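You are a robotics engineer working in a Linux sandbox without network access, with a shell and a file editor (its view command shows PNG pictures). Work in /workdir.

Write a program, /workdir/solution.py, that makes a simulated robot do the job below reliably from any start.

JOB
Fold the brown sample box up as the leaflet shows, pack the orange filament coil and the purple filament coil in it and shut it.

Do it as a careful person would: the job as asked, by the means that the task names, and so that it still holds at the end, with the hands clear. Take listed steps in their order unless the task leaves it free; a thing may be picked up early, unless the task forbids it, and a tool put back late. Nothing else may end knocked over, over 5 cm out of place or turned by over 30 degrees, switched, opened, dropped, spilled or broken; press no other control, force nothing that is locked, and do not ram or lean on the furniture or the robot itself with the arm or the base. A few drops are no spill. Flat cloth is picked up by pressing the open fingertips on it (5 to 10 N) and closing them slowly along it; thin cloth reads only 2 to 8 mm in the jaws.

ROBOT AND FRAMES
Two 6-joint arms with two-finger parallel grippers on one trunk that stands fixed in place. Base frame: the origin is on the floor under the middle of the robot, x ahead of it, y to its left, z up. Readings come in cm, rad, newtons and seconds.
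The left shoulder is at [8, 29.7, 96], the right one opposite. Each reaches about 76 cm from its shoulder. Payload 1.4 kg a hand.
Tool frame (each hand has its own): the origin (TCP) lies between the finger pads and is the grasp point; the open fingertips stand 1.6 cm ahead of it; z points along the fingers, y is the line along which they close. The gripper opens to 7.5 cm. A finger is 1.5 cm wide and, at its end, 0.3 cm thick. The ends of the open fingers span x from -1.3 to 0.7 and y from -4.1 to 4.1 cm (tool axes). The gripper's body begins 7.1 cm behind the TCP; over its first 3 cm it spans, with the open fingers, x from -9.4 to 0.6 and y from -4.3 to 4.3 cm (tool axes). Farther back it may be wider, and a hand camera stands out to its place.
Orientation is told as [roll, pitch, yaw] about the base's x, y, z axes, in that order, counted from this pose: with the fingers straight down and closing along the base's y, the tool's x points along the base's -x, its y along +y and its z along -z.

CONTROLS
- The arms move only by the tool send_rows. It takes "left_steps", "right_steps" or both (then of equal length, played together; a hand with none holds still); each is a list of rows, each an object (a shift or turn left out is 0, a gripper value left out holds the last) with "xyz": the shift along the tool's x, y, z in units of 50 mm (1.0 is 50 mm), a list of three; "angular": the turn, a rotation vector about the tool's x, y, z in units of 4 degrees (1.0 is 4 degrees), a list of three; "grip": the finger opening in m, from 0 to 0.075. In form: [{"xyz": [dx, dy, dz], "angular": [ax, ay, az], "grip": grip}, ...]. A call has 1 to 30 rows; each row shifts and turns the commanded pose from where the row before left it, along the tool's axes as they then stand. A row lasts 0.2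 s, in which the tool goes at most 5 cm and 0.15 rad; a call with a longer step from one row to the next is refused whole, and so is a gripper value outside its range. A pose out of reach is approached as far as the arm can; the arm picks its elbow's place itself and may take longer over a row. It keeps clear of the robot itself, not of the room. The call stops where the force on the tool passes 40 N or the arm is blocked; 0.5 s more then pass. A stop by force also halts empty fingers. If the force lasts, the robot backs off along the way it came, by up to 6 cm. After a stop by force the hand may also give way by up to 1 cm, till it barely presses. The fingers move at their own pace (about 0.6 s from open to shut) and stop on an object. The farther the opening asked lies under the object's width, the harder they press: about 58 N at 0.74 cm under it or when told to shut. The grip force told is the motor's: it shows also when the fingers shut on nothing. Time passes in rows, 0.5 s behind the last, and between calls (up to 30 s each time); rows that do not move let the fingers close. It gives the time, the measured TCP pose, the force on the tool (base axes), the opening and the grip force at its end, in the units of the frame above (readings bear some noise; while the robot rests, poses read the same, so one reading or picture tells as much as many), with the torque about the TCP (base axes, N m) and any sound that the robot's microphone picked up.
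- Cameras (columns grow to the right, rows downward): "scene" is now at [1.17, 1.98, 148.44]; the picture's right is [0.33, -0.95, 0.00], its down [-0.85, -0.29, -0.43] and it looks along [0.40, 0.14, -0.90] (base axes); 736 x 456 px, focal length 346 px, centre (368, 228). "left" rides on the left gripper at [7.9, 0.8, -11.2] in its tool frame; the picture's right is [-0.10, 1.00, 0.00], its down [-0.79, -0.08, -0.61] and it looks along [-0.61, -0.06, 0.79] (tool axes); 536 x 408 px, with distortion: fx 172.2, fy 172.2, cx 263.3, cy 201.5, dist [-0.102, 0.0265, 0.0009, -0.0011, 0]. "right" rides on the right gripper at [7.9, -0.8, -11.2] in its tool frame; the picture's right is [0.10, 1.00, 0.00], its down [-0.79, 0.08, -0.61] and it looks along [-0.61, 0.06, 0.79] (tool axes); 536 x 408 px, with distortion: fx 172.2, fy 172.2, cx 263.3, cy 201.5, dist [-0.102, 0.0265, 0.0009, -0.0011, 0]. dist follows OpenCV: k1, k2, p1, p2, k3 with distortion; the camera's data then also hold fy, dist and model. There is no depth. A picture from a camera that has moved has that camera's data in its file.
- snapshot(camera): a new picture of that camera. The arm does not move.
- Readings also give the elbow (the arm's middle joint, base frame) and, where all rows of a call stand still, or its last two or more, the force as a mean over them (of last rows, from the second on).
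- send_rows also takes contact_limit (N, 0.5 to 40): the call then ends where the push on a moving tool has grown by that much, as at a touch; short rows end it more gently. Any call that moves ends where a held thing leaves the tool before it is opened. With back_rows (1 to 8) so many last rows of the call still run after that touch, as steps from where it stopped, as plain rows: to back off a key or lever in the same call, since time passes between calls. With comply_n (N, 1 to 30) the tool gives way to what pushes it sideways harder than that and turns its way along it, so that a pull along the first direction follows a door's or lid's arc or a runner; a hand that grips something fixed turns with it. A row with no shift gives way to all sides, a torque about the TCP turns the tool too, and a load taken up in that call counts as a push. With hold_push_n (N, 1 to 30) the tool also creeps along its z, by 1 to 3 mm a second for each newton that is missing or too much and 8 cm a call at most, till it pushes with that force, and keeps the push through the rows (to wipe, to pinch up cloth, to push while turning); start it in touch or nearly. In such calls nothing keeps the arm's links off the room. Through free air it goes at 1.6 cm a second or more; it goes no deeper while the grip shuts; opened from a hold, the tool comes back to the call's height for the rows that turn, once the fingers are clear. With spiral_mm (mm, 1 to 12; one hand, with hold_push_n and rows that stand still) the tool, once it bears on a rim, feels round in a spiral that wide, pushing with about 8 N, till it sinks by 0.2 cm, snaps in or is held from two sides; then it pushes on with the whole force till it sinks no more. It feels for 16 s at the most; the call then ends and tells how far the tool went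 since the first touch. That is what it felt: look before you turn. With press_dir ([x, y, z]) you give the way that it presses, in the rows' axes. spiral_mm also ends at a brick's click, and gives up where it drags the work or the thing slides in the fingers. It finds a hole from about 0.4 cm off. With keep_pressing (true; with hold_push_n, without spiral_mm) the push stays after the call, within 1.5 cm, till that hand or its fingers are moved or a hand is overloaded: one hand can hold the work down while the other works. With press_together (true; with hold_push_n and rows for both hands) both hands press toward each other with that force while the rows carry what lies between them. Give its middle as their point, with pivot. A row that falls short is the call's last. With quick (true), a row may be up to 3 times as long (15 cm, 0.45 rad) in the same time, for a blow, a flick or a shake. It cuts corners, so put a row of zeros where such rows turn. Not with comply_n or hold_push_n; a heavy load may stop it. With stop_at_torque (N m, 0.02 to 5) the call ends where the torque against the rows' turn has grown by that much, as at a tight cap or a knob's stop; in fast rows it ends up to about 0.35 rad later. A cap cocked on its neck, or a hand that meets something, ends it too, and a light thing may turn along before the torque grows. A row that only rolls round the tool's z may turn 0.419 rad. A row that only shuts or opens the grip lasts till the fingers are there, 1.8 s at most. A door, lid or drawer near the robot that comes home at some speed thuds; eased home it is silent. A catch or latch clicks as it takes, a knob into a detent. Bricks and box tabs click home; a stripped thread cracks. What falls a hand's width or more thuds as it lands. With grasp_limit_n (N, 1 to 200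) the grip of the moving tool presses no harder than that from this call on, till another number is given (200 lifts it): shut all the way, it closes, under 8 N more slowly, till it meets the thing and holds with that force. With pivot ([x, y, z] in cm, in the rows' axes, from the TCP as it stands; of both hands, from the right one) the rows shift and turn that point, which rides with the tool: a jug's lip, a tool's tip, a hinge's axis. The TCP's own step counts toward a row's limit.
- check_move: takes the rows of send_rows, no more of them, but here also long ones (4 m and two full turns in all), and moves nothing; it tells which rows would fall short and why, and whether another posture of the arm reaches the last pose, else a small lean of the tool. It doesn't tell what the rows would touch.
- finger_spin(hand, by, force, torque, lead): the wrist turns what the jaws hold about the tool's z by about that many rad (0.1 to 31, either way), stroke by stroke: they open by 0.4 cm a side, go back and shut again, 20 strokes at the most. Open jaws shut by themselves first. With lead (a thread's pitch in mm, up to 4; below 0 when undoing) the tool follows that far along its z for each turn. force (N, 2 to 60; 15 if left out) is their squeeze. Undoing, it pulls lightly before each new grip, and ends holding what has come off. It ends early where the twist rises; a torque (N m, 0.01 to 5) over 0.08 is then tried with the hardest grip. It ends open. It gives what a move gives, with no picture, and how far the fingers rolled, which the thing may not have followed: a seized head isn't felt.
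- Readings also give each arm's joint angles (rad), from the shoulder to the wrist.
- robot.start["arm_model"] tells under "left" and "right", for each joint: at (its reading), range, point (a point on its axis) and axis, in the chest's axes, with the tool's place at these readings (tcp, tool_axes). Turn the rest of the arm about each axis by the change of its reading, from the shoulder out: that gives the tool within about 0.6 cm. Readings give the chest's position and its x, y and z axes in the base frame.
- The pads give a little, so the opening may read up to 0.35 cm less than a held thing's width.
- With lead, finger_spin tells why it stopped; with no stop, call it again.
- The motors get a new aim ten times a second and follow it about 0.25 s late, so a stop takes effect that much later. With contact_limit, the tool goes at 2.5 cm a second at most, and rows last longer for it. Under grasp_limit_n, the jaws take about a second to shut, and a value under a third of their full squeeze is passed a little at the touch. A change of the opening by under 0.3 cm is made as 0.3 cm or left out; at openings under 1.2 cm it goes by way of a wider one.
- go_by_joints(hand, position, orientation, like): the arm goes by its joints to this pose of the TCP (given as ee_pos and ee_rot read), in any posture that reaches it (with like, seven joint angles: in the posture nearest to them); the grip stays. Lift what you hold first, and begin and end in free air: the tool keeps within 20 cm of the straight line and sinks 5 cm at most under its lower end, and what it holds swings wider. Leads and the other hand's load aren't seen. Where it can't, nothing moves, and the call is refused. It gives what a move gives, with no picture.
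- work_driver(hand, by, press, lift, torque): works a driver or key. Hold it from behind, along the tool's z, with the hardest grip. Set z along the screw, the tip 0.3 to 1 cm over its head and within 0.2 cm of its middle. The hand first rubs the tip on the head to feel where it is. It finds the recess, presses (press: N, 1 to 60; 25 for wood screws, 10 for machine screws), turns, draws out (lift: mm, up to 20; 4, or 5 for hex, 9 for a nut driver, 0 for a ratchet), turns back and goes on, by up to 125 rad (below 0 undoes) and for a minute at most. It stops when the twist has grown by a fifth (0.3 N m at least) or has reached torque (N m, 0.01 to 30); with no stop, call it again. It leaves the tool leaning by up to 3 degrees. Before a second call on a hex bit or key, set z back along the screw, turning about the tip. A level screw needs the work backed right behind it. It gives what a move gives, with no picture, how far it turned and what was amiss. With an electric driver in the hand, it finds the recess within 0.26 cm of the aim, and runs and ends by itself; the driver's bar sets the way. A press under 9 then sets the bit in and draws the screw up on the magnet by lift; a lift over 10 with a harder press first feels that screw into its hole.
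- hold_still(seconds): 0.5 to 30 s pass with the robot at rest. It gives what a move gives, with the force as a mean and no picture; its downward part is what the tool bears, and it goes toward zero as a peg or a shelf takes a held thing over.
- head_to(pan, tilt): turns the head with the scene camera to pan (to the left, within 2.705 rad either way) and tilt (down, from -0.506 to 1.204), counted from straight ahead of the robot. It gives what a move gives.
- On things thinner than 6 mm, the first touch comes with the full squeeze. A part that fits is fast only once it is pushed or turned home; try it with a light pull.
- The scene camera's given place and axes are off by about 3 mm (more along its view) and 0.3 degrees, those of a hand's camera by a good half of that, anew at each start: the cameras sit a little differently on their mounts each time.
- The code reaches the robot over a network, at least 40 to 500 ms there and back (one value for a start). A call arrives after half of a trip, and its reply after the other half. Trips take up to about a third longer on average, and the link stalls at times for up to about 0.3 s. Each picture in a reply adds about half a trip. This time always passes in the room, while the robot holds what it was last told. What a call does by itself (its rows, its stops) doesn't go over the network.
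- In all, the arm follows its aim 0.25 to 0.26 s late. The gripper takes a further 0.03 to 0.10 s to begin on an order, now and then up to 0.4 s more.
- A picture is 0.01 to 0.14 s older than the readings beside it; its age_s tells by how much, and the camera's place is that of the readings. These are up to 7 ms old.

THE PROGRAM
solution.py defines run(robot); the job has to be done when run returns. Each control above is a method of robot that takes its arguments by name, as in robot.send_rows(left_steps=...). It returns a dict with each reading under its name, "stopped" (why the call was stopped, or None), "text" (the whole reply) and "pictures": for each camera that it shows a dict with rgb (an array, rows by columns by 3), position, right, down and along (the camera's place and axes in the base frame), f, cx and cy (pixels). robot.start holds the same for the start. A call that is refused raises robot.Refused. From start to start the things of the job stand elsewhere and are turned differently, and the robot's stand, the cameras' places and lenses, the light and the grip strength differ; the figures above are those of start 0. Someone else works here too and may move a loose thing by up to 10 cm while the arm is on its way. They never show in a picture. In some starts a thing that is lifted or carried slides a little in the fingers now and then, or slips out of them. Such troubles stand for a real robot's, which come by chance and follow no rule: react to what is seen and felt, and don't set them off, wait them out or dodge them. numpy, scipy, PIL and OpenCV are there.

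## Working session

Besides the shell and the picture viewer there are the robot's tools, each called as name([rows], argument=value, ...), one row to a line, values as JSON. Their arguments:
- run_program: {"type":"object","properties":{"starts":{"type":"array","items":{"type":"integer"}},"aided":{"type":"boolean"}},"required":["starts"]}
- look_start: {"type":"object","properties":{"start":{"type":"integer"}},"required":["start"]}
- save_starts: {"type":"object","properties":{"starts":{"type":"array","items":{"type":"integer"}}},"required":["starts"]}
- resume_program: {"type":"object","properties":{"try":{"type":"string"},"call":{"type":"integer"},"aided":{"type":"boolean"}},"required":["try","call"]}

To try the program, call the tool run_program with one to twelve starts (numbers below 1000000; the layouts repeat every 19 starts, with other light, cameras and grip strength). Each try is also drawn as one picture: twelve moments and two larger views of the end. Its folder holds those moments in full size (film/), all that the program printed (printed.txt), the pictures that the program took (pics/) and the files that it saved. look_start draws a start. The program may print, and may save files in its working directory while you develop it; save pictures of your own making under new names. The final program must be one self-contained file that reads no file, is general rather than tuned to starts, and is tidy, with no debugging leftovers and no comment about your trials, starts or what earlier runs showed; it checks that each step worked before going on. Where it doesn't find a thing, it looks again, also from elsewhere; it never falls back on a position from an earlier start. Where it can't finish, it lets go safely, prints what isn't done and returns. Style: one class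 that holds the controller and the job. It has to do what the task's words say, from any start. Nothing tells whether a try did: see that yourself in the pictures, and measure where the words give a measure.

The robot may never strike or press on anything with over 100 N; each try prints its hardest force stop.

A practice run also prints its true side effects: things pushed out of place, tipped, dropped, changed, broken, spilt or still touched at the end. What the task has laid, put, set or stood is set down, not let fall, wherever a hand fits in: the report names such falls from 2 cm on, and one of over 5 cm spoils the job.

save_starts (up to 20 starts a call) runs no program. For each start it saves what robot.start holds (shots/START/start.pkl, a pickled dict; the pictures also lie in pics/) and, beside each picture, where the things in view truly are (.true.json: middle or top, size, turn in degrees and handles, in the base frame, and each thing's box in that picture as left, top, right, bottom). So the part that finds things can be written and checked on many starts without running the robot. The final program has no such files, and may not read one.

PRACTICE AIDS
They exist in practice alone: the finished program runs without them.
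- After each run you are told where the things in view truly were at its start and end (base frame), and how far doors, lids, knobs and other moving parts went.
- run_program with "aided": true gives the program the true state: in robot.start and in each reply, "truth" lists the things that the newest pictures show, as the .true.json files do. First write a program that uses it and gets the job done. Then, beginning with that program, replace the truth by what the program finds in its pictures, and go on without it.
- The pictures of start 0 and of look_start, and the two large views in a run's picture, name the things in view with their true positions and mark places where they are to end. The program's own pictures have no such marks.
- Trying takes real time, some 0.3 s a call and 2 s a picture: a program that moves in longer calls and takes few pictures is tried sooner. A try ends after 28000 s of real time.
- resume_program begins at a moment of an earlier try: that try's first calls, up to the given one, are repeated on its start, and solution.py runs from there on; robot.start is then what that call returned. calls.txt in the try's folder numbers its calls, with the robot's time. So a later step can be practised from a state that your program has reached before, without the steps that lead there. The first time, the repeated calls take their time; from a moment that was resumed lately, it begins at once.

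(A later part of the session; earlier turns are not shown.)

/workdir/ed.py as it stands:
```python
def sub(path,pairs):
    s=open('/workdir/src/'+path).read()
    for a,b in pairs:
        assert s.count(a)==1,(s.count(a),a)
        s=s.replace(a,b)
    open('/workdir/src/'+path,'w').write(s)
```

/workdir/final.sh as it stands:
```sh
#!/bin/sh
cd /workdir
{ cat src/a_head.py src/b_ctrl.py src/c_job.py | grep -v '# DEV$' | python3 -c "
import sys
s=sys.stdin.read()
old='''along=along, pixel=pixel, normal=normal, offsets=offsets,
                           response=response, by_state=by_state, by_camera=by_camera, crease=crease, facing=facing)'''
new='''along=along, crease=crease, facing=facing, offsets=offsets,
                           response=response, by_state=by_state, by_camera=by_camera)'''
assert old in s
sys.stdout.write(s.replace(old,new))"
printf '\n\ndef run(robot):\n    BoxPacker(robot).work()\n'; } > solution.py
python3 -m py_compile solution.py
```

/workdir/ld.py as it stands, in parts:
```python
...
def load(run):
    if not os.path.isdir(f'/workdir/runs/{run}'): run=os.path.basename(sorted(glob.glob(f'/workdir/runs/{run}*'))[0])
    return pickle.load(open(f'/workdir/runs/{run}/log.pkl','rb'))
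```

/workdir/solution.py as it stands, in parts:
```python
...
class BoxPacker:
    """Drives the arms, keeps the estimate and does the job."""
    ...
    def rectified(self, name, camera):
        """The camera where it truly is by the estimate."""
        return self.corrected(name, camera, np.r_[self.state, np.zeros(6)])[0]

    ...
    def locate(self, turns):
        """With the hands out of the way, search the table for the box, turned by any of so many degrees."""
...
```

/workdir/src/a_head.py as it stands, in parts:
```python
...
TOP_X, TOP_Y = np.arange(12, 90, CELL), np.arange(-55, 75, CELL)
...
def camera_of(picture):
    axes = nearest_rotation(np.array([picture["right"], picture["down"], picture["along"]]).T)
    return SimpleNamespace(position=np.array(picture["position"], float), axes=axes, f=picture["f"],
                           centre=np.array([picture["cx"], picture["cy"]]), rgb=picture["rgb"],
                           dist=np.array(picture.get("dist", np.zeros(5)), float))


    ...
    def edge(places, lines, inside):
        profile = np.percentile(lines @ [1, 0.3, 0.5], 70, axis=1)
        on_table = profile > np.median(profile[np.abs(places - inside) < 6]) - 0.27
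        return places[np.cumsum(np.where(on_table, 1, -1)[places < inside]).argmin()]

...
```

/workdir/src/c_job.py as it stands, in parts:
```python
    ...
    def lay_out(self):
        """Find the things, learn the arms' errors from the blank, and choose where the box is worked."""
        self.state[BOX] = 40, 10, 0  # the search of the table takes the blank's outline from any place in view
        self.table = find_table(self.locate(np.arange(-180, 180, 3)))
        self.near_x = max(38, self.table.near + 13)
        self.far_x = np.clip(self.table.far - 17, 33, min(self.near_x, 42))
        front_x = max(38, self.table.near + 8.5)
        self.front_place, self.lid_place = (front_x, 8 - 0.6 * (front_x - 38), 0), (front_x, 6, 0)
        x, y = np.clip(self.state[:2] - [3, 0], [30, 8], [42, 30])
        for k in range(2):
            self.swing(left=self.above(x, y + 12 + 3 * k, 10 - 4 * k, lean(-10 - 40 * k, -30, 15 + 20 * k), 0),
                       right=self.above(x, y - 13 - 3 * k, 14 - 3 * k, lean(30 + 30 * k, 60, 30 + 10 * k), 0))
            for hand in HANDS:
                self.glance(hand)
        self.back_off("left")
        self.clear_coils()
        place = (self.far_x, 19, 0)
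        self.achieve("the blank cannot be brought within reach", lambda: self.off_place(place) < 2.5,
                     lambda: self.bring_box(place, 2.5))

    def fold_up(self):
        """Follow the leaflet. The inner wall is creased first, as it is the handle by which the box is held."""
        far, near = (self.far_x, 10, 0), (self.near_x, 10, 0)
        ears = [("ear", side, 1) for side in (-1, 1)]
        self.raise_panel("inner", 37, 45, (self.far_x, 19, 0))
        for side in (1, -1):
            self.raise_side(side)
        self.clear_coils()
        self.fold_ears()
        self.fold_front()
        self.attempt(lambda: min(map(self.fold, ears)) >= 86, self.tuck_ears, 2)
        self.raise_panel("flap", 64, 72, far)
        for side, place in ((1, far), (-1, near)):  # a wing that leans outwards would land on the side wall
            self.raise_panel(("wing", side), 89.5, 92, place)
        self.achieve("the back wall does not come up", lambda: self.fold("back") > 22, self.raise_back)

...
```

View /workdir/m.png

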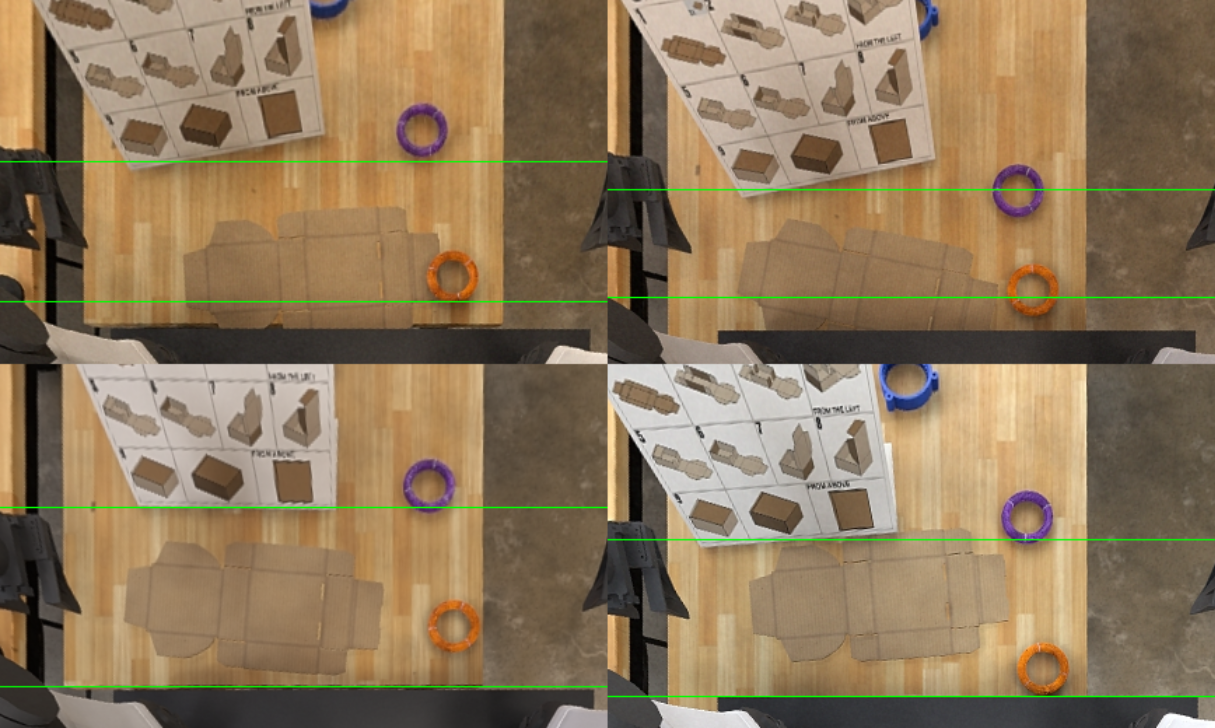

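```bash
cd /workdir && cp -r src src_081 && python3 - <<'EOF'
from ed import sub
sub('c_job.py',[
("        self.near_x = max(38, self.table.near + 13)\n",
 "        self.table.near = min(self.table.near, self.state[0] - 8)  # the blank may cover the edge, but lies on the table\n"
 "        self.near_x = max(38, self.table.near + 13)\n"),
('''        """Follow the leaflet. The inner wall is creased first, as it is the handle by which the box is held."""
''','''        """Follow the leaflet, but crease three things early: the inner wall, as it is the handle by which the box is
        held, and the flap and the wings, as that takes the table under the lid."""
''')])
EOF
sh final.sh; awk 'length>120' solution.py; sed -n 110,465p solution.py
```

```text
def panel_frames(folds):
    """name: (rotation, shift) that carry a point of the flat blank's mid-plane into the box frame."""
    frames = {None: (np.eye(3), np.array([0, 0, CARD / 2]))}
    for name, (parent, point, axis, _) in PANELS.items():
        rotation, shift = frames[parent]
        fold = about([*axis, 0], folds.get(name, 0.0))
        point = np.array([*point, 0.0])
        frames[name] = (rotation @ fold, shift + rotation @ (point - fold @ point))
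    return frames


def panel_sides(name):
    """The start, end and outward normal of each side of a panel's outline."""
    corners = np.array(PANELS[name][3], float)
    ends = np.roll(corners, -1, 0)
    normals = unit((ends - corners)[:, ::-1]) * [1, -1]
    normals *= np.sign(((corners - corners.mean(0)) * normals).sum(1))[:, None]
    return corners, ends, normals


def edge_samples(spacing):
    """Points along cut edges and creases: panel, point, direction, outward normal, is a crease."""
    def on_crease(name, point):
        _, origin, axis, outline = PANELS[name]
        off = np.subtract(outline + [point], origin)
        across, along = off @ [axis[1], -axis[0]], off @ axis
        hinged = along[:-1][np.abs(across[:-1]) < 0.01]
        return name != "floor" and abs(across[-1]) < 0.01 and hinged.min() < along[-1] < hinged.max()

    found = []
    for index, name in enumerate(PANELS):
        children = [child for child in PANELS if PANELS[child][0] == name]
        for start, end, normal in zip(*panel_sides(name)):
            length = np.linalg.norm(end - start)
            count = int(length / spacing)
            for part in (np.arange(count) + 0.5) / max(count, 1):
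                point = start + part * (end - start)
                if not any(on_crease(child, point) for child in children):
                    found.append((index, [*point, 0], [*unit(end - start), 0], [*normal, 0], on_crease(name, point)))
    return [np.array(column) for column in zip(*found)]


SIDES = {name: panel_sides(name) for name in PANELS}
SAMPLES = edge_samples(0.9)
NAMES = list(PANELS)
CARRIED = np.eye(len(NAMES), dtype=bool)  # [panel, crease]: folding that crease moves that panel
for _index, _name in enumerate(NAMES[1:], 1):
    CARRIED[_index] |= CARRIED[NAMES.index(PANELS[_name][0])]

# The estimate: the box's x, y and yaw, the folds (degrees), and for each arm its errors
# (six joint zeros in rad, the base's shift, the camera's shift on its mount), then the head camera's shift and turn.
BOX = slice(0, 3)
FOLDS = slice(3, 3 + len(NAMES))
ERRORS = {"left": slice(FOLDS.stop, FOLDS.stop + 12), "right": slice(FOLDS.stop + 12, FOLDS.stop + 24)}
HEAD = slice(FOLDS.stop + 24, FOLDS.stop + 30)
SIZE = HEAD.stop
JOINT_FRICTION = np.array([0.006, 0.020, 0.016, 0.032, 0.016, 0.019])  # rad that a joint trails its command
JOINT_STIFFNESS = np.array([8000, 8000, 8000, 760, 760, 760])  # N cm per rad
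MOST_LEAD = 13  # a command farther than this from the tool counts as a blocked arm
ASTRAY = 3  # a hand in free air this far from its aim has lost its commanded pose
MOST_MISSED = 4  # a move that falls short of its poses by more than this in all is halted
ONE_ROW = 99  # a step so long that a waypoint takes a single row
NO_PUSH, TIPS, PALM = np.zeros(3), np.array([0, 0, TIP]), np.array([0.6, 0, -7.1])

# A pose with the jaws' opening, the force to push with, where that acts on the tool, and the step of a row.
Waypoint = namedtuple("Waypoint", "position rotation grip push contact step")
Row = namedtuple("Row", "joints grip push contact")
Fit = namedtuple("Fit", "share state cov")

# Where the left hand works on the panels that it raises from the table: a point on the crease, the bearing
# away from it, the panel's width, the tool's yaw, and how far the tool may roll there.
Crease = namedtuple("Crease", "place bearing width yaw roll")
CREASES = {"flap": Crease((0, 29.29), 90, 5.0, 0, 60), "inner": Crease((-2, -14.55), -90, 5.7, 0, 45),
           **{("side", s): Crease((7.65 * s, 3), 90 - 90 * s, 5.8, -90, 55) for s in (-1, 1)},
           **{("wing", s): Crease((7.2 * s, 23), 90 - 90 * s, 5.0, -90, 60) for s in (-1, 1)}}


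def camera_of(picture):
    axes = nearest_rotation(np.array([picture["right"], picture["down"], picture["along"]]).T)
    return SimpleNamespace(position=np.array(picture["position"], float), axes=axes, f=picture["f"],
                           centre=np.array([picture["cx"], picture["cy"]]), rgb=picture["rgb"],
                           dist=np.array(picture.get("dist", np.zeros(5)), float))


def project(camera, points):
    """The pixels of points in the base frame."""
    local = (points - camera.position) @ camera.axes
    depth = np.maximum(local[..., 2], 1e-3)
    x, y = local[..., 0] / depth, local[..., 1] / depth
    r2 = np.minimum(x * x + y * y, 20)
    k1, k2, p1, p2, k3 = camera.dist
    gain = 1 + r2 * (k1 + r2 * (k2 + r2 * k3))
    return camera.centre + camera.f * np.stack([x * gain + 2 * p1 * x * y + p2 * (r2 + 2 * x * x),
                                                y * gain + 2 * p2 * x * y + p1 * (r2 + 2 * y * y)], -1)


def colour_features(rgb):
    """Brightness, redness and greenness on a log scale, so that the light's strength drops out."""
    log = np.log(cv2.GaussianBlur(rgb.astype(np.float32), (0, 0), 0.6) + 12)
    red, green, blue = cv2.split(log)
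    return cv2.merge([(red + green + blue) / 3, 2 * (red - blue), 3 * green - 1.5 * (red + blue)])


def placed_panels(state):
    """Rotation and shift of every panel in the base frame."""
    frames = panel_frames(dict(zip(NAMES, state[FOLDS])))
    yaw = yawed(state[2])
    return (np.array([yaw @ frames[name][0] for name in NAMES]),
            np.array([yaw @ frames[name][1] + [state[0], state[1], TABLE] for name in NAMES]))


def edge_profiles(camera, features, state, reach, panels=None):
    """For each edge sample in view: how much the picture looks like that edge, reach pixels to either side."""
    rotations, shifts = placed_panels(state)
    chosen = slice(None) if panels is None else panels[SAMPLES[0]]
    panel, point, along, outward, crease = (column[chosen] for column in SAMPLES)
    point, along, outward = (np.einsum("nij,nj->ni", rotations[panel], v) for v in (point, along, outward))
    point += shifts[panel]
    view = unit(camera.position - point)
    distance = np.linalg.norm(camera.position - point, axis=1)
    seen = view @ camera.axes[:, 2] < -0.3
    for index, name in enumerate(NAMES):
        start, eye = (point - shifts[index]) @ rotations[index], (camera.position - shifts[index]) @ rotations[index]
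        part = start[:, 2] / (start[:, 2] - eye[2] + 1e-9)
        hit = start[:, :2] + part[:, None] * (eye[:2] - start[:, :2])
        corners, _, normals = SIDES[name]
        inside = ((hit[:, None] - corners) * normals).sum(2).max(1) < 0.3
        seen &= ~(inside & (np.abs(start[:, 2]) > 0.2) & (part > 0) & (part < 1) & (panel != index))
    face = rotations[panel][:, :, 2]
    facing = (face * view).sum(1)
    rim = point + face * np.sign(facing)[:, None] * CARD / 2
    point = np.where((((outward * view).sum(1) > 0) & ~crease)[:, None], point, rim)
    pixel = project(camera, point)
    seen &= (pixel > 5).all(1) & (pixel < np.array(features.shape[1::-1]) - 5).all(1)
    if seen.sum() < 3:
        return None
    panel, point, along, outward, crease, rim, pixel, distance, facing = (
        v[seen] for v in (panel, point, along, outward, crease, rim, pixel, distance, facing))
    tangent = unit(project(camera, point + 0.1 * along) - pixel)
    normal = tangent[:, ::-1] * [1, -1]
    normal *= np.sign(((project(camera, point + 0.1 * outward) - pixel) * normal).sum(1) + 1e-9)[:, None]
    thickness = np.abs(((project(camera, rim) - pixel) * normal).sum(1))
    scale = np.clip(0.13 * camera.f / distance, 0.75, 2.0)
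    offsets = np.arange(-reach, reach + 0.01, 0.5)
    smear = (np.linspace(-2.4, 2.4, 5) * scale[:, None])[:, None, :, None] * tangent[:, None, None]

    def colours(aside):
        grid = pixel[:, None, None] + (offsets + aside[:, None])[:, :, None, None] * normal[:, None, None] + smear
        taken = cv2.remap(features, grid.reshape(len(pixel), -1, 2).astype(np.float32), None, cv2.INTER_LINEAR,
                          borderMode=cv2.BORDER_REPLICATE)
        return taken.reshape(len(pixel), len(offsets), 5, 3).mean(2)

    inner, middle, outer = (colours(k * (thickness + 1.5 * scale)) for k in (-1, 0, 1))
    before, after = colours(-3 * scale)[..., 0], colours(3 * scale)[..., 0]
    cut = np.linalg.norm(inner - outer, axis=2) + 2 * np.maximum(np.minimum(inner, outer) - middle, 0)[..., 0]
    groove = 2.5 * np.maximum((before + after) / 2 - middle[..., 0] - np.abs(before - after) / 4, 0)
    flat = crease & (np.abs(state[FOLDS])[panel] < 20)
    response = np.sqrt(np.where(flat[:, None], groove, cut)) * ((inner[..., 1] > 0.25) & (outer[..., 1] > 0.15))
    slope = np.stack([((project(camera, point + 0.01 * e) - pixel) * normal).sum(1) / 0.01 for e in np.eye(3)], 1)
    hinges = [(shifts[i] + rotations[i] @ [*PANELS[name][1], 0], rotations[i] @ [*PANELS[name][2], 0])
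              for i, name in enumerate(NAMES)]
    by_state = np.zeros((len(pixel), FOLDS.stop))
    by_state[:, :2] = slope[:, :2]
    by_state[:, 2] = np.radians(np.cross(point - [state[0], state[1], 0], slope)[:, 2])
    for index, (origin, axis) in enumerate(hinges[1:], 1):
        by_state[:, FOLDS.start + index] = np.radians(np.cross(point - origin, slope) @ axis) * CARRIED[panel, index]
    by_camera = -np.hstack([slope, np.cross(point - camera.position, slope)])
    return SimpleNamespace(panel=panel, point=point, along=along, crease=crease, facing=facing, offsets=offsets,
                           response=response, by_state=by_state, by_camera=by_camera)


def panel_match(edges, index):
    """How well a panel and what it carries lie on the picture. Seen edge-on, it would match its own crease."""
    distinct = np.where(edges.crease & (edges.panel == index), 1, np.clip(np.abs(edges.facing) / 0.1, 0.55, 1))
    return (distinct * (np.minimum(edges.response.max(1), 0.7) - 0.3))[edges.response.any(1)].sum()


def top_view(camera, height=0.0):
    """The picture's colour features laid on a level plane, over TOP_X and TOP_Y; zero where it shows nothing."""
    grid = np.stack(np.meshgrid(TOP_X, TOP_Y, [TABLE + height], indexing="ij"), -1)[:, :, 0]
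    pixels = project(camera, grid)
    pixels[unit(grid - camera.position) @ camera.axes[:, 2] < 0.35] = -9
    return cv2.remap(colour_features(camera.rgb), pixels.astype(np.float32), None, cv2.INTER_LINEAR)


def peak_of(scores):
    """The best of the scores over a view from above, and its x and y."""
    row, column = np.unravel_index(scores.argmax(), scores.shape)
    return scores[row, column], np.array([TOP_X[row], TOP_Y[column]])


def tint_of(features, colour):
    """How much of a coil's colour each pixel has; of orange, only what is more than the wood's."""
    tint = features @ np.float32(COILS[colour])
    return np.clip(tint - (np.median(tint[tint > 0.3]) if colour == "orange" and (tint > 0.3).any() else 0), 0, 2)


def find_coil(camera, colour, base=0.0):
    """The middle of a level ring of this colour whose underside is so high, or None."""
    tint = tint_of(top_view(camera, base + COIL_HEIGHT / 2), colour)
    radius = np.hypot(*np.mgrid[-24:25, -24:25]) * CELL
    inside, wall, outside = (cv2.filter2D(tint, -1, np.float32(band / band.sum()), borderType=cv2.BORDER_CONSTANT)
                             for band in (radius < 3.2, np.abs(radius - COIL_WALL) < 0.85, np.abs(radius - 6.5) < 0.6))
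    score, middle = peak_of(cv2.GaussianBlur(wall - np.maximum(inside, outside), (0, 0), 1))
    return middle if score > 0.45 else None


def find_leaning_coil(camera, colour, box):
    """The middle of a ring of this colour that leans on a wall of the box at this x, y and yaw, or None."""
    tint = tint_of(colour_features(camera.rgb), colour)
    circle = np.array([[*polar(1, angle), 0] for angle in range(0, 360, 15)])
    off, along = np.mgrid[0.5:5.5:0.5, -8:8:0.5].reshape(2, -1)
    found = []
    for wall, side, tilt in product(box[2] + np.arange(0, 360, 90), (-1, 1), range(20, 71, 10)):
        height = TABLE + 1 + polar(COIL_WALL, tilt)[1]
        middles = np.c_[7.8 + side * off, along, 0 * off] @ yawed(wall).T + [*box[:2], height]
        ring = circle @ (yawed(wall) @ about([0, 1, 0], side * tilt)).T
        inside, rim, outside = (cv2.remap(tint, np.float32(project(camera, middles[:, None] + radius * ring)), None,
                                          cv2.INTER_LINEAR).mean(1) for radius in (2.3, COIL_WALL, 7))
        scores = rim - np.maximum(inside, outside)
        found.append((scores.max(), *middles[scores.argmax(), :2]))
    score, *middle = max(found)
    return np.array(middle) if score > 0.55 else None


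def find_table(camera):
    """The x of the table's near edge, the y of its right edge, and the x at which the white leaflet begins."""
    view = top_view(camera)

    def edge(places, lines, inside):
        profile = np.percentile(lines @ [1, 0.3, 0.5], 70, axis=1)
        on_table = profile > np.median(profile[np.abs(places - inside) < 6]) - 0.27
        return places[np.cumsum(np.where(on_table, 1, -1)[places < inside]).argmin()]

    near = edge(TOP_X, view[:, np.abs(TOP_Y - 12) < 30], 44)
    right = edge(TOP_Y, view[np.abs(TOP_X - near - 25) < 20].swapaxes(0, 1), -8)
    wood = np.median(view[np.abs(TOP_X - near - 20) < 18][:, np.abs(TOP_Y - right - 30) < 28], (0, 1))
    white = (view[..., 1] < 0.5 * wood[1]) & (view[..., 0] > wood[0] - 0.15) & (view[..., 2] > -0.6)
    white = cv2.morphologyEx(np.uint8(white), cv2.MORPH_OPEN, np.ones((2, 8), np.uint8))
    rows = white[:, np.abs(TOP_Y - 22) < 18].any(1) & (TOP_X > near + 20)
    return SimpleNamespace(near=near, right=right, far=TOP_X[rows.argmax() if rows.any() else -1])


def likely_places(camera, state, turns, count=4):
    """Where the box's edges, turned by any of so many degrees, best match the picture: x, y and yaw."""
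    edges = edge_profiles(camera, colour_features(camera.rgb), state, 0)
    if edges is None:
        return []
    ends = [point + (point - camera.position) * (point[:, 2:] - TABLE) / (camera.position[2] - point[:, 2:])
            for point in (edges.point, edges.point + 0.1 * edges.along)]
    points, directions = (ends[0][:, :2] - state[:2]) @ [1, 1j], unit(ends[1] - ends[0])[:, :2] @ [1, 1j]
    view = top_view(camera)
    normals = cv2.Sobel(view, -1, 0, 1, scale=1 / 8) + 1j * cv2.Sobel(view, -1, 1, 0, scale=1 / 8)
    field = -(normals ** 2).sum(2)
    field *= (view[..., 1] > 0.25) / (np.abs(field) + 0.03 ** 2)
    field = cv2.GaussianBlur(np.dstack([field.real, field.imag]).astype(np.float32), (0, 0), 1.2)
    reach, found = int(np.abs(points).max() / CELL) + 2, []
    for angle in turns:
        spin = np.exp(1j * np.radians(angle))
        kernel = np.zeros((2 * reach + 1,) * 2, np.complex64)
        cells = points * spin / CELL + reach * (1 + 1j)
        kernel[np.rint(cells.real).astype(int), np.rint(cells.imag).astype(int)] = (directions * spin) ** 2
        score, place = peak_of(sum(cv2.filter2D(field[..., k], -1, part.copy(), borderType=cv2.BORDER_CONSTANT)
                                   for k, part in enumerate((kernel.real, kernel.imag))))
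        found.append((score, *place, state[2] + angle))
    best = []
    for score, *place in sorted(found, reverse=True):
        if all(np.linalg.norm(np.subtract(place, other)[:3] * [1, 1, 0.3]) > 3 for other in best):
            best.append(np.array(place))
    return best[:count]


def arm_of(start, hand):
    """The arm's chain in the base frame."""
    model, chest = start["arm_model"][hand], np.array(start["chest position"])
    return SimpleNamespace(at=np.array(model["at"])[JOINTS], limits=np.array(model["range"])[JOINTS],
                           points=np.array(model["point"])[JOINTS] + chest, axes=unit(np.array(model["axis"])[JOINTS]),
                           tcp=np.array(model["tcp"]) + chest, tool=nearest_rotation(np.array(model["tool_axes"]).T))


def forward(arm, joints):
    """The TCP, the tool's axes, and a point on and the direction of each joint's axis."""
    rotation, shift, points, axes = np.eye(3), np.zeros(3), [], []
    for point, axis, angle in zip(arm.points, arm.axes, joints - arm.at):
        points.append(rotation @ point + shift)
        axes.append(rotation @ axis)
        rotation = rotation @ turn(axis * angle)
        shift = points[-1] - rotation @ point
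    return rotation @ arm.tcp + shift, rotation @ arm.tool, np.array(points), np.array(axes)


def jacobian(point, points, axes):
    arms = point - points
    return np.vstack([(axes[:, [1, 2, 0]] * arms[:, [2, 0, 1]] - axes[:, [2, 0, 1]] * arms[:, [1, 2, 0]]).T, axes.T])


def inverse(arm, position, rotation, joints, low, high):
    """Joint angles between low and high for a pose, and by how much (cm) they miss it."""
    weights = np.array([1, 1, 1, 12, 12, 12])
    for _ in range(40):
        tcp, tool, points, axes = forward(arm, joints)
        error = np.r_[position - tcp, cv2.Rodrigues(rotation @ tool.T)[0][:, 0]] * weights
        if error @ error < 1e-4:
            break
        slope = jacobian(tcp, points, axes) * weights[:, None]
        step = np.linalg.solve(slope.T @ slope + 0.5 * np.eye(6), slope.T @ error)
        stuck = ((joints <= low) & (step < 0)) | ((joints >= high) & (step > 0))
        if stuck.any():
            slope[:, stuck] = 0
            step = np.linalg.solve(slope.T @ slope + 0.5 * np.eye(6), slope.T @ error)
        if np.abs(step).max() < 2e-4:
            break
        joints = np.clip(joints + step * min(1, 0.4 / np.abs(step).max()), low, high)
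    return joints, np.linalg.norm(error)


def sag(arm, joints):
    """How far the hand's weight bends the wrist joints beyond their readings."""
    _, tool, points, axes = forward(arm, joints)
    moment = np.cross(points[5] - points, [0, 0, -1.0]) + np.cross(2.2 * tool[:, 2], [0, 0, -1.0])
    return (moment * axes).sum(1) * [0, 0, 0, 0.0025, 0.0025, 0]


def lean(yaw, towards=0.0, tilt=0.0, pitch=0.0):
    """The upright tool turned by yaw (0: its camera on the -u side), its fingers then tilted towards a bearing,
    and last pitched away from its camera."""
    return yawed(towards) @ about([0, -1, 0], tilt) @ yawed(yaw - towards) @ DOWN @ about([0, -1, 0], pitch)


def raised(waypoint, height):
    return waypoint._replace(position=waypoint.position + [0, 0, height])


def inner_face(front, top, total, radius):
    """A place (v, w) on the outside of the inner wall; total is the top's and the inner wall's fold."""
    return ([-8.15, CARD / 2] + polar(5.81, 180 - front) + polar(0.68, 180 - front - top)
            + polar(radius, 180 - front - total) + polar(CARD / 2, 270 - front - total))


def lid_face(back, lid, radius, flap=None):
    """A place (v, w) just outside the lid or, if its fold is given, the flap."""
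    point, angle = [8.15, CARD / 2] + polar(5.82, back), back + lid
    if flap is not None:
        point, angle = point + polar(15.32, angle), angle + flap
    return point + polar(radius, angle) + polar(CARD / 2 + 0.3, angle - 90)


class Halted(Exception):
    """A step ended early and has to be tried again."""


class Stuck(Exception):
    """The job cannot go on."""
```

```bash
cd /workdir && python3 - <<'EOF'
from ed import sub
sub('c_job.py',[
("        self.table.near = min(self.table.near, self.state[0] - 8)  # the blank may cover the edge, but lies on the table\n",""),
("        self.table = find_table(self.locate(np.arange(-180, 180, 3)))\n",
 "        camera = self.locate(np.arange(-180, 180, 3))\n        self.table = find_table(camera, self.state[0])\n")])
sub('a_head.py',[
("def find_table(camera):\n","def find_table(camera, blank_x):\n"),
("    near = edge(TOP_X, view[:, np.abs(TOP_Y - 12) < 30], 44)\n",
 "    near = min(edge(TOP_X, view[:, np.abs(TOP_Y - 12) < 30], 44), blank_x - 8)  # the blank may cover the edge\n")])
EOF
cat > tb4.py <<'EOF'
from ld import *
for o in pickle.load(open('v/tables.pkl','rb')):
    b=BoxPacker.__new__(BoxPacker); b.state=o['state']; cam=b.rectified('scene',camera_of(o['pic']))
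    t=find_table(cam,b.state[0]); a=o['tb']
    if max(abs(t.near-a.near),abs(t.right-a.right),abs(t.far-a.far))>0.05: print(o['n']%19,o['run'],vec([a.near,a.right,a.far]),'->',vec([t.near,t.right,t.far]))
EOF
python3 tb4.py; sh final.sh; awk 'length>120' solution.py; diff final_080.py solution.py; cp solution.py final_082.py
```

```text
3 runs/078_start1067 (25.2,-33.1,55.2) -> (23.6,-33.1,55.2)
3 runs/079_start1067 (25.2,-33.1,55.2) -> (23.6,-33.1,55.2)
6 runs/077_start1051 (26.1,-27.7,49.2) -> (17.8,-27.7,49.2)
337c337
< def find_table(camera):
---
> def find_table(camera, blank_x):
346c346
<     near = edge(TOP_X, view[:, np.abs(TOP_Y - 12) < 30], 44)
---
>     near = min(edge(TOP_X, view[:, np.abs(TOP_Y - 12) < 30], 44), blank_x - 8)  # the blank may cover the edge
1734c1734,1735
<         self.table = find_table(self.locate(np.arange(-180, 180, 3)))
---
>         camera = self.locate(np.arange(-180, 180, 3))
>         self.table = find_table(camera, self.state[0])
1752c1753,1754
<         """Follow the leaflet. The inner wall is creased first, as it is the handle by which the box is held."""
---
>         """Follow the leaflet, but crease three things early: the inner wall, as it is the handle by which the box is
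>         held, and the flap and the wings, as that takes the table under the lid."""
```

run_program(starts=[1146,1165,1143,1140,1142,1147,1149,1151,1153,1154,1155,1158])

```text
start 1146: the program ran to its end; ended at 873 s after 437 calls; force stops 2, the hardest at 40 N; side effects: none; picture: runs/082_start1146/film.png
truly, at the start (base frame, cm): brown sample box middle [25.8, 12.2, 74.2], turned -11.0 degrees; orange filament coil middle [27.4, -16.3, 74.8], turned 105.0 degrees; brown sample box inside top [25.8, 12.4, 74.3], turned -11.0 degrees; purple filament coil middle [48.5, -13.2, 74.8], turned -168.0 degrees; brown sample box right side middle [36.2, 10.2, 74.2], turned to -0.0 degrees (shut 90.0, open 0.0); brown sample box back wall middle [27.9, 23.1, 74.2], turned to -0.1 degrees (shut 90.0, open 0.0); brown sample box right back ear middle [38.2, 20.7, 74.2], turned to -0.0 degrees (shut 90.0, open 0.0); brown sample box front wall middle [23.7, 1.3, 74.2], turned to 0.0 degrees (shut 90.0, open 0.0); brown sample box right front ear middle [34.1, -0.4, 74.2], turned to 0.0 degrees (shut 90.0, open 0.0); brown sample box left side middle [15.4, 14.3, 74.2], turned to -0.0 degrees (shut 90.0, open 0.0); brown sample box left back ear middle [17.5, 24.8, 74.2], turned to -0.0 degrees (shut 90.0, open 0.0); brown sample box wall top middle [23.0, -1.8, 74.2], turned to -0.0 degrees (shut 90.0, open 0.0); brown sample box lid middle [30.0, 33.4, 74.2], turned to 0.0 degrees (shut 90.0, open 0.0); brown sample box left front ear middle [13.4, 3.7, 74.1], turned to 0.0 degrees (shut 90.0, open 0.0); brown sample box right lid wing middle [39.3, 31.9, 74.2], turned to -0.0 degrees (shut 90.0, open 0.0); brown sample box inner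 wall middle [22.4, -5.0, 74.2], turned to -0.0 degrees (shut 90.0, open 0.0)
truly, at the end (base frame, cm): brown sample box middle [38.4, 4.9, 74.1], turned -1.0 degrees; orange filament coil middle [38.6, 4.8, 75.1], turned 71.0 degrees; brown sample box inside top [38.4, 5.1, 74.3], turned -1.0 degrees; purple filament coil middle [38.4, 5.4, 76.8], turned 163.0 degrees; brown sample box left back ear middle [33.7, 12.3, 77.0], turned to 99.7 degrees (shut 90.0, open 0.0); brown sample box back wall middle [38.5, 13.1, 77.1], turned to 89.0 degrees (shut 90.0, open 0.0); third computer middle [11.5, 81.0, 82.6], turned 150.0 degrees; leaflet middle [61.5, 26.9, 87.3], turned -81.0 degrees; brown sample box wall top middle [38.3, -3.0, 80.0], turned to 87.6 degrees (shut 90.0, open 0.0); brown sample box right back ear middle [43.2, 12.1, 77.0], turned to 100.3 degrees (shut 90.0, open 0.0); brown sample box front wall middle [38.2, -3.3, 77.1], turned to 89.5 degrees (shut 90.0, open 0.0); brown sample box inner wall middle [38.3, -2.6, 77.1], turned to 91.6 degrees (shut 90.0, open 0.0); brown sample box lid flap middle [38.3, -2.2, 76.9], turned to 86.8 degrees (shut 90.0, open 0.0); brown sample box left lid wing middle [31.4, 5.3, 77.4], turned to 95.9 degrees (shut 90.0, open 0.0); brown sample box lid middle [38.4, 5.5, 79.7], turned to 93.2 degrees (shut 90.0, open 0.0); brown sample box left side middle [30.7, 5.0, 77.1], turned to 90.1 degrees (shut 90.0, open 0.0)
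truly, parts that move: brown sample box right side turns from 90 (shut) to 0 (open) degrees: -0 at the start, -0 to 139.5 on the way, 90.5 at the end; brown sample box back wall turns from 90 (shut) to 0 (open) degrees: -0.1 at the start, -1.4 to 90.8 on the way, 89 at the end; brown sample box right back ear turns from 90 (shut) to 0 (open) degrees: -0 at the start, -9.6 to 172 on the way, 100.3 at the end; brown sample box front wall turns from 90 (shut) to 0 (open) degrees: 0 at the start, -2.7 to 90.5 on the way, 89.5 at the end; brown sample box right front ear turns from 90 (shut) to 0 (open) degrees: 0 at the start, -9.6 to 147.2 on the way, 89.6 at the end; brown sample box left side turns from 90 (shut) to 0 (open) degrees: -0 at the start, -0 to 144.7 on the way, 90.1 at the end; brown sample box left back ear turns from 90 (shut) to 0 (open) degrees: -0 at the start, -22.2 to 172 on the way, 99.7 at the end; brown sample box wall top turns from 90 (shut) to 0 (open) degrees: -0 at the start, -0.8 to 91.9 on the way, 87.6 at the end

start 1165: the program ran to its end; ended at 880 s after 431 calls; force stops 1, the hardest at 40 N; side effects: none; picture: runs/082_start1165/film.png
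truly, at the start (base frame, cm): brown sample box middle [25.8, 12.2, 74.2], turned -11.0 degrees; orange filament coil middle [27.4, -16.3, 74.8], turned 105.0 degrees; brown sample box inside top [25.8, 12.4, 74.3], turned -11.0 degrees; purple filament coil middle [48.5, -13.2, 74.8], turned -168.0 degrees; brown sample box right side middle [36.2, 10.2, 74.2], turned to -0.0 degrees (shut 90.0, open 0.0); brown sample box back wall middle [27.9, 23.1, 74.2], turned to -0.1 degrees (shut 90.0, open 0.0); brown sample box right back ear middle [38.2, 20.7, 74.2], turned to -0.0 degrees (shut 90.0, open 0.0); brown sample box front wall middle [23.7, 1.3, 74.2], turned to 0.0 degrees (shut 90.0, open 0.0); brown sample box right front ear middle [34.1, -0.4, 74.2], turned to 0.0 degrees (shut 90.0, open 0.0); brown sample box left side middle [15.4, 14.3, 74.2], turned to -0.0 degrees (shut 90.0, open 0.0); brown sample box wall top middle [23.0, -1.8, 74.2], turned to -0.0 degrees (shut 90.0, open 0.0); brown sample box left back ear middle [17.5, 24.8, 74.2], turned to -0.0 degrees (shut 90.0, open 0.0); brown sample box left front ear middle [13.4, 3.7, 74.1], turned to 0.0 degrees (shut 90.0, open 0.0); brown sample box inner wall middle [22.4, -5.0, 74.2], turned to -0.0 degrees (shut 90.0, open 0.0); brown sample box lid middle [30.0, 33.4, 74.2], turned to 0.0 degrees (shut 90.0, open 0.0); brown sample box right lid wing middle [39.3, 31.9, 74.2], turned to -0.0 degrees (shut 90.0, open 0.0)
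truly, at the end (base frame, cm): brown sample box middle [37.8, 4.5, 74.1], turned 1.0 degrees; orange filament coil middle [38.0, 4.6, 75.1], turned 68.0 degrees; brown sample box inside top [37.8, 4.7, 74.3], turned 1.0 degrees; purple filament coil middle [37.5, 5.2, 76.8], turned 160.0 degrees; brown sample box left back ear middle [32.9, 11.8, 77.0], turned to 99.0 degrees (shut 90.0, open 0.0); brown sample box back wall middle [37.6, 12.8, 77.1], turned to 88.8 degrees (shut 90.0, open 0.0); third computer middle [11.5, 81.0, 82.6], turned 150.0 degrees; brown sample box right back ear middle [42.3, 12.2, 77.0], turned to 95.7 degrees (shut 90.0, open 0.0); leaflet middle [61.4, 27.0, 87.3], turned -80.0 degrees; brown sample box wall top middle [38.0, -3.3, 80.0], turned to 86.7 degrees (shut 90.0, open 0.0); brown sample box front wall middle [38.0, -3.6, 77.1], turned to 89.5 degrees (shut 90.0, open 0.0); brown sample box inner wall middle [38.0, -2.9, 77.1], turned to 92.6 degrees (shut 90.0, open 0.0); brown sample box lid flap middle [38.0, -2.5, 76.9], turned to 86.7 degrees (shut 90.0, open 0.0); brown sample box left lid wing middle [30.8, 4.8, 77.4], turned to 96.3 degrees (shut 90.0, open 0.0); brown sample box lid middle [37.8, 5.2, 79.7], turned to 93.3 degrees (shut 90.0, open 0.0); brown sample box left side middle [30.2, 4.4, 77.1], turned to 90.5 degrees (shut 90.0, open 0.0)
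truly, parts that move: brown sample box right side turns from 90 (shut) to 0 (open) degrees: -0 at the start, -0 to 138.6 on the way, 90.3 at the end; brown sample box back wall turns from 90 (shut) to 0 (open) degrees: -0.1 at the start, -1.4 to 90.7 on the way, 88.8 at the end; brown sample box right back ear turns from 90 (shut) to 0 (open) degrees: -0 at the start, -7.7 to 172 on the way, 95.7 at the end; brown sample box front wall turns from 90 (shut) to 0 (open) degrees: 0 at the start, -1.8 to 90.6 on the way, 89.5 at the end; brown sample box right front ear turns from 90 (shut) to 0 (open) degrees: 0 at the start, -7.8 to 146.2 on the way, 89.6 at the end; brown sample box left side turns from 90 (shut) to 0 (open) degrees: -0 at the start, -0 to 143.7 on the way, 90.5 at the end; brown sample box wall top turns from 90 (shut) to 0 (open) degrees: -0 at the start, -0.7 to 90.8 on the way, 86.7 at the end; brown sample box left back ear turns from 90 (shut) to 0 (open) degrees: -0 at the start, -19.7 to 172 on the way, 99 at the end

start 1143: the program ran to its end; ended at 831 s after 418 calls; force stops 2, the hardest at 40 N; side effects: none; picture: runs/082_start1143/film.png
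truly, at the start (base frame, cm): brown sample box middle [31.2, 1.0, 74.1], turned 3.0 degrees; orange filament coil middle [29.8, -21.8, 75.0], turned -67.0 degrees; brown sample box inside top [31.2, 1.2, 74.3], turned 3.0 degrees; purple filament coil middle [60.8, -15.3, 74.8], turned 58.0 degrees; brown sample box back wall middle [30.5, 12.1, 74.1], turned to 0.0 degrees (shut 90.0, open 0.0); brown sample box left back ear middle [20.0, 11.1, 74.1], turned to 0.0 degrees (shut 90.0, open 0.0); brown sample box left side middle [20.6, 0.4, 74.1], turned to -0.0 degrees (shut 90.0, open 0.0); brown sample box right back ear middle [41.1, 12.4, 74.1], turned to 0.0 degrees (shut 90.0, open 0.0); brown sample box right side middle [41.7, 1.7, 74.1], turned to -0.0 degrees (shut 90.0, open 0.0); brown sample box lid middle [29.9, 22.6, 74.1], turned to 0.0 degrees (shut 90.0, open 0.0); brown sample box front wall middle [31.8, -10.0, 74.1], turned to -0.0 degrees (shut 90.0, open 0.0); brown sample box left lid wing middle [20.4, 22.4, 74.1], turned to 0.0 degrees (shut 90.0, open 0.0); brown sample box left front ear middle [21.3, -10.3, 74.1], turned to -0.0 degrees (shut 90.0, open 0.0); brown sample box inner wall middle [32.2, -16.5, 74.1], turned to 0.0 degrees (shut 90.0, open 0.0); brown sample box wall top middle [32.0, -13.3, 74.1], turned to -0.0 degrees (shut 90.0, open 0.0); brown sample box right lid wing middle [39.3, 23.5, 74.1], turned to 0.0 degrees (shut 90.0, open 0.0)
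truly, at the end (base frame, cm): brown sample box middle [38.7, 5.9, 74.1], turned -1.0 degrees; orange filament coil middle [38.7, 5.9, 75.1], turned -90.0 degrees; brown sample box inside top [38.7, 6.1, 74.3], turned -1.0 degrees; purple filament coil middle [38.5, 6.2, 76.8], turned 45.0 degrees; third computer middle [16.5, 76.0, 82.6], turned 150.0 degrees; brown sample box left back ear middle [34.1, 13.4, 77.0], turned to 97.8 degrees (shut 90.0, open 0.0); brown sample box back wall middle [38.9, 14.2, 77.1], turned to 88.8 degrees (shut 90.0, open 0.0); brown sample box right back ear middle [43.6, 13.4, 77.1], turned to 96.0 degrees (shut 90.0, open 0.0); brown sample box wall top middle [38.6, -1.9, 80.0], turned to 87.7 degrees (shut 90.0, open 0.0); brown sample box front wall middle [38.6, -2.3, 77.1], turned to 89.5 degrees (shut 90.0, open 0.0); brown sample box left lid wing middle [31.9, 6.4, 77.5], turned to 99.7 degrees (shut 90.0, open 0.0); brown sample box lid middle [38.7, 6.6, 79.7], turned to 93.0 degrees (shut 90.0, open 0.0); brown sample box left side middle [31.1, 6.1, 77.1], turned to 90.0 degrees (shut 90.0, open 0.0); brown sample box inner wall middle [38.6, -1.5, 77.1], turned to 91.5 degrees (shut 90.0, open 0.0); leaflet middle [65.8, 27.7, 87.3], turned -79.0 degrees; brown sample box lid flap middle [38.6, -1.1, 77.0], turned to 86.9 degrees (shut 90.0, open 0.0)
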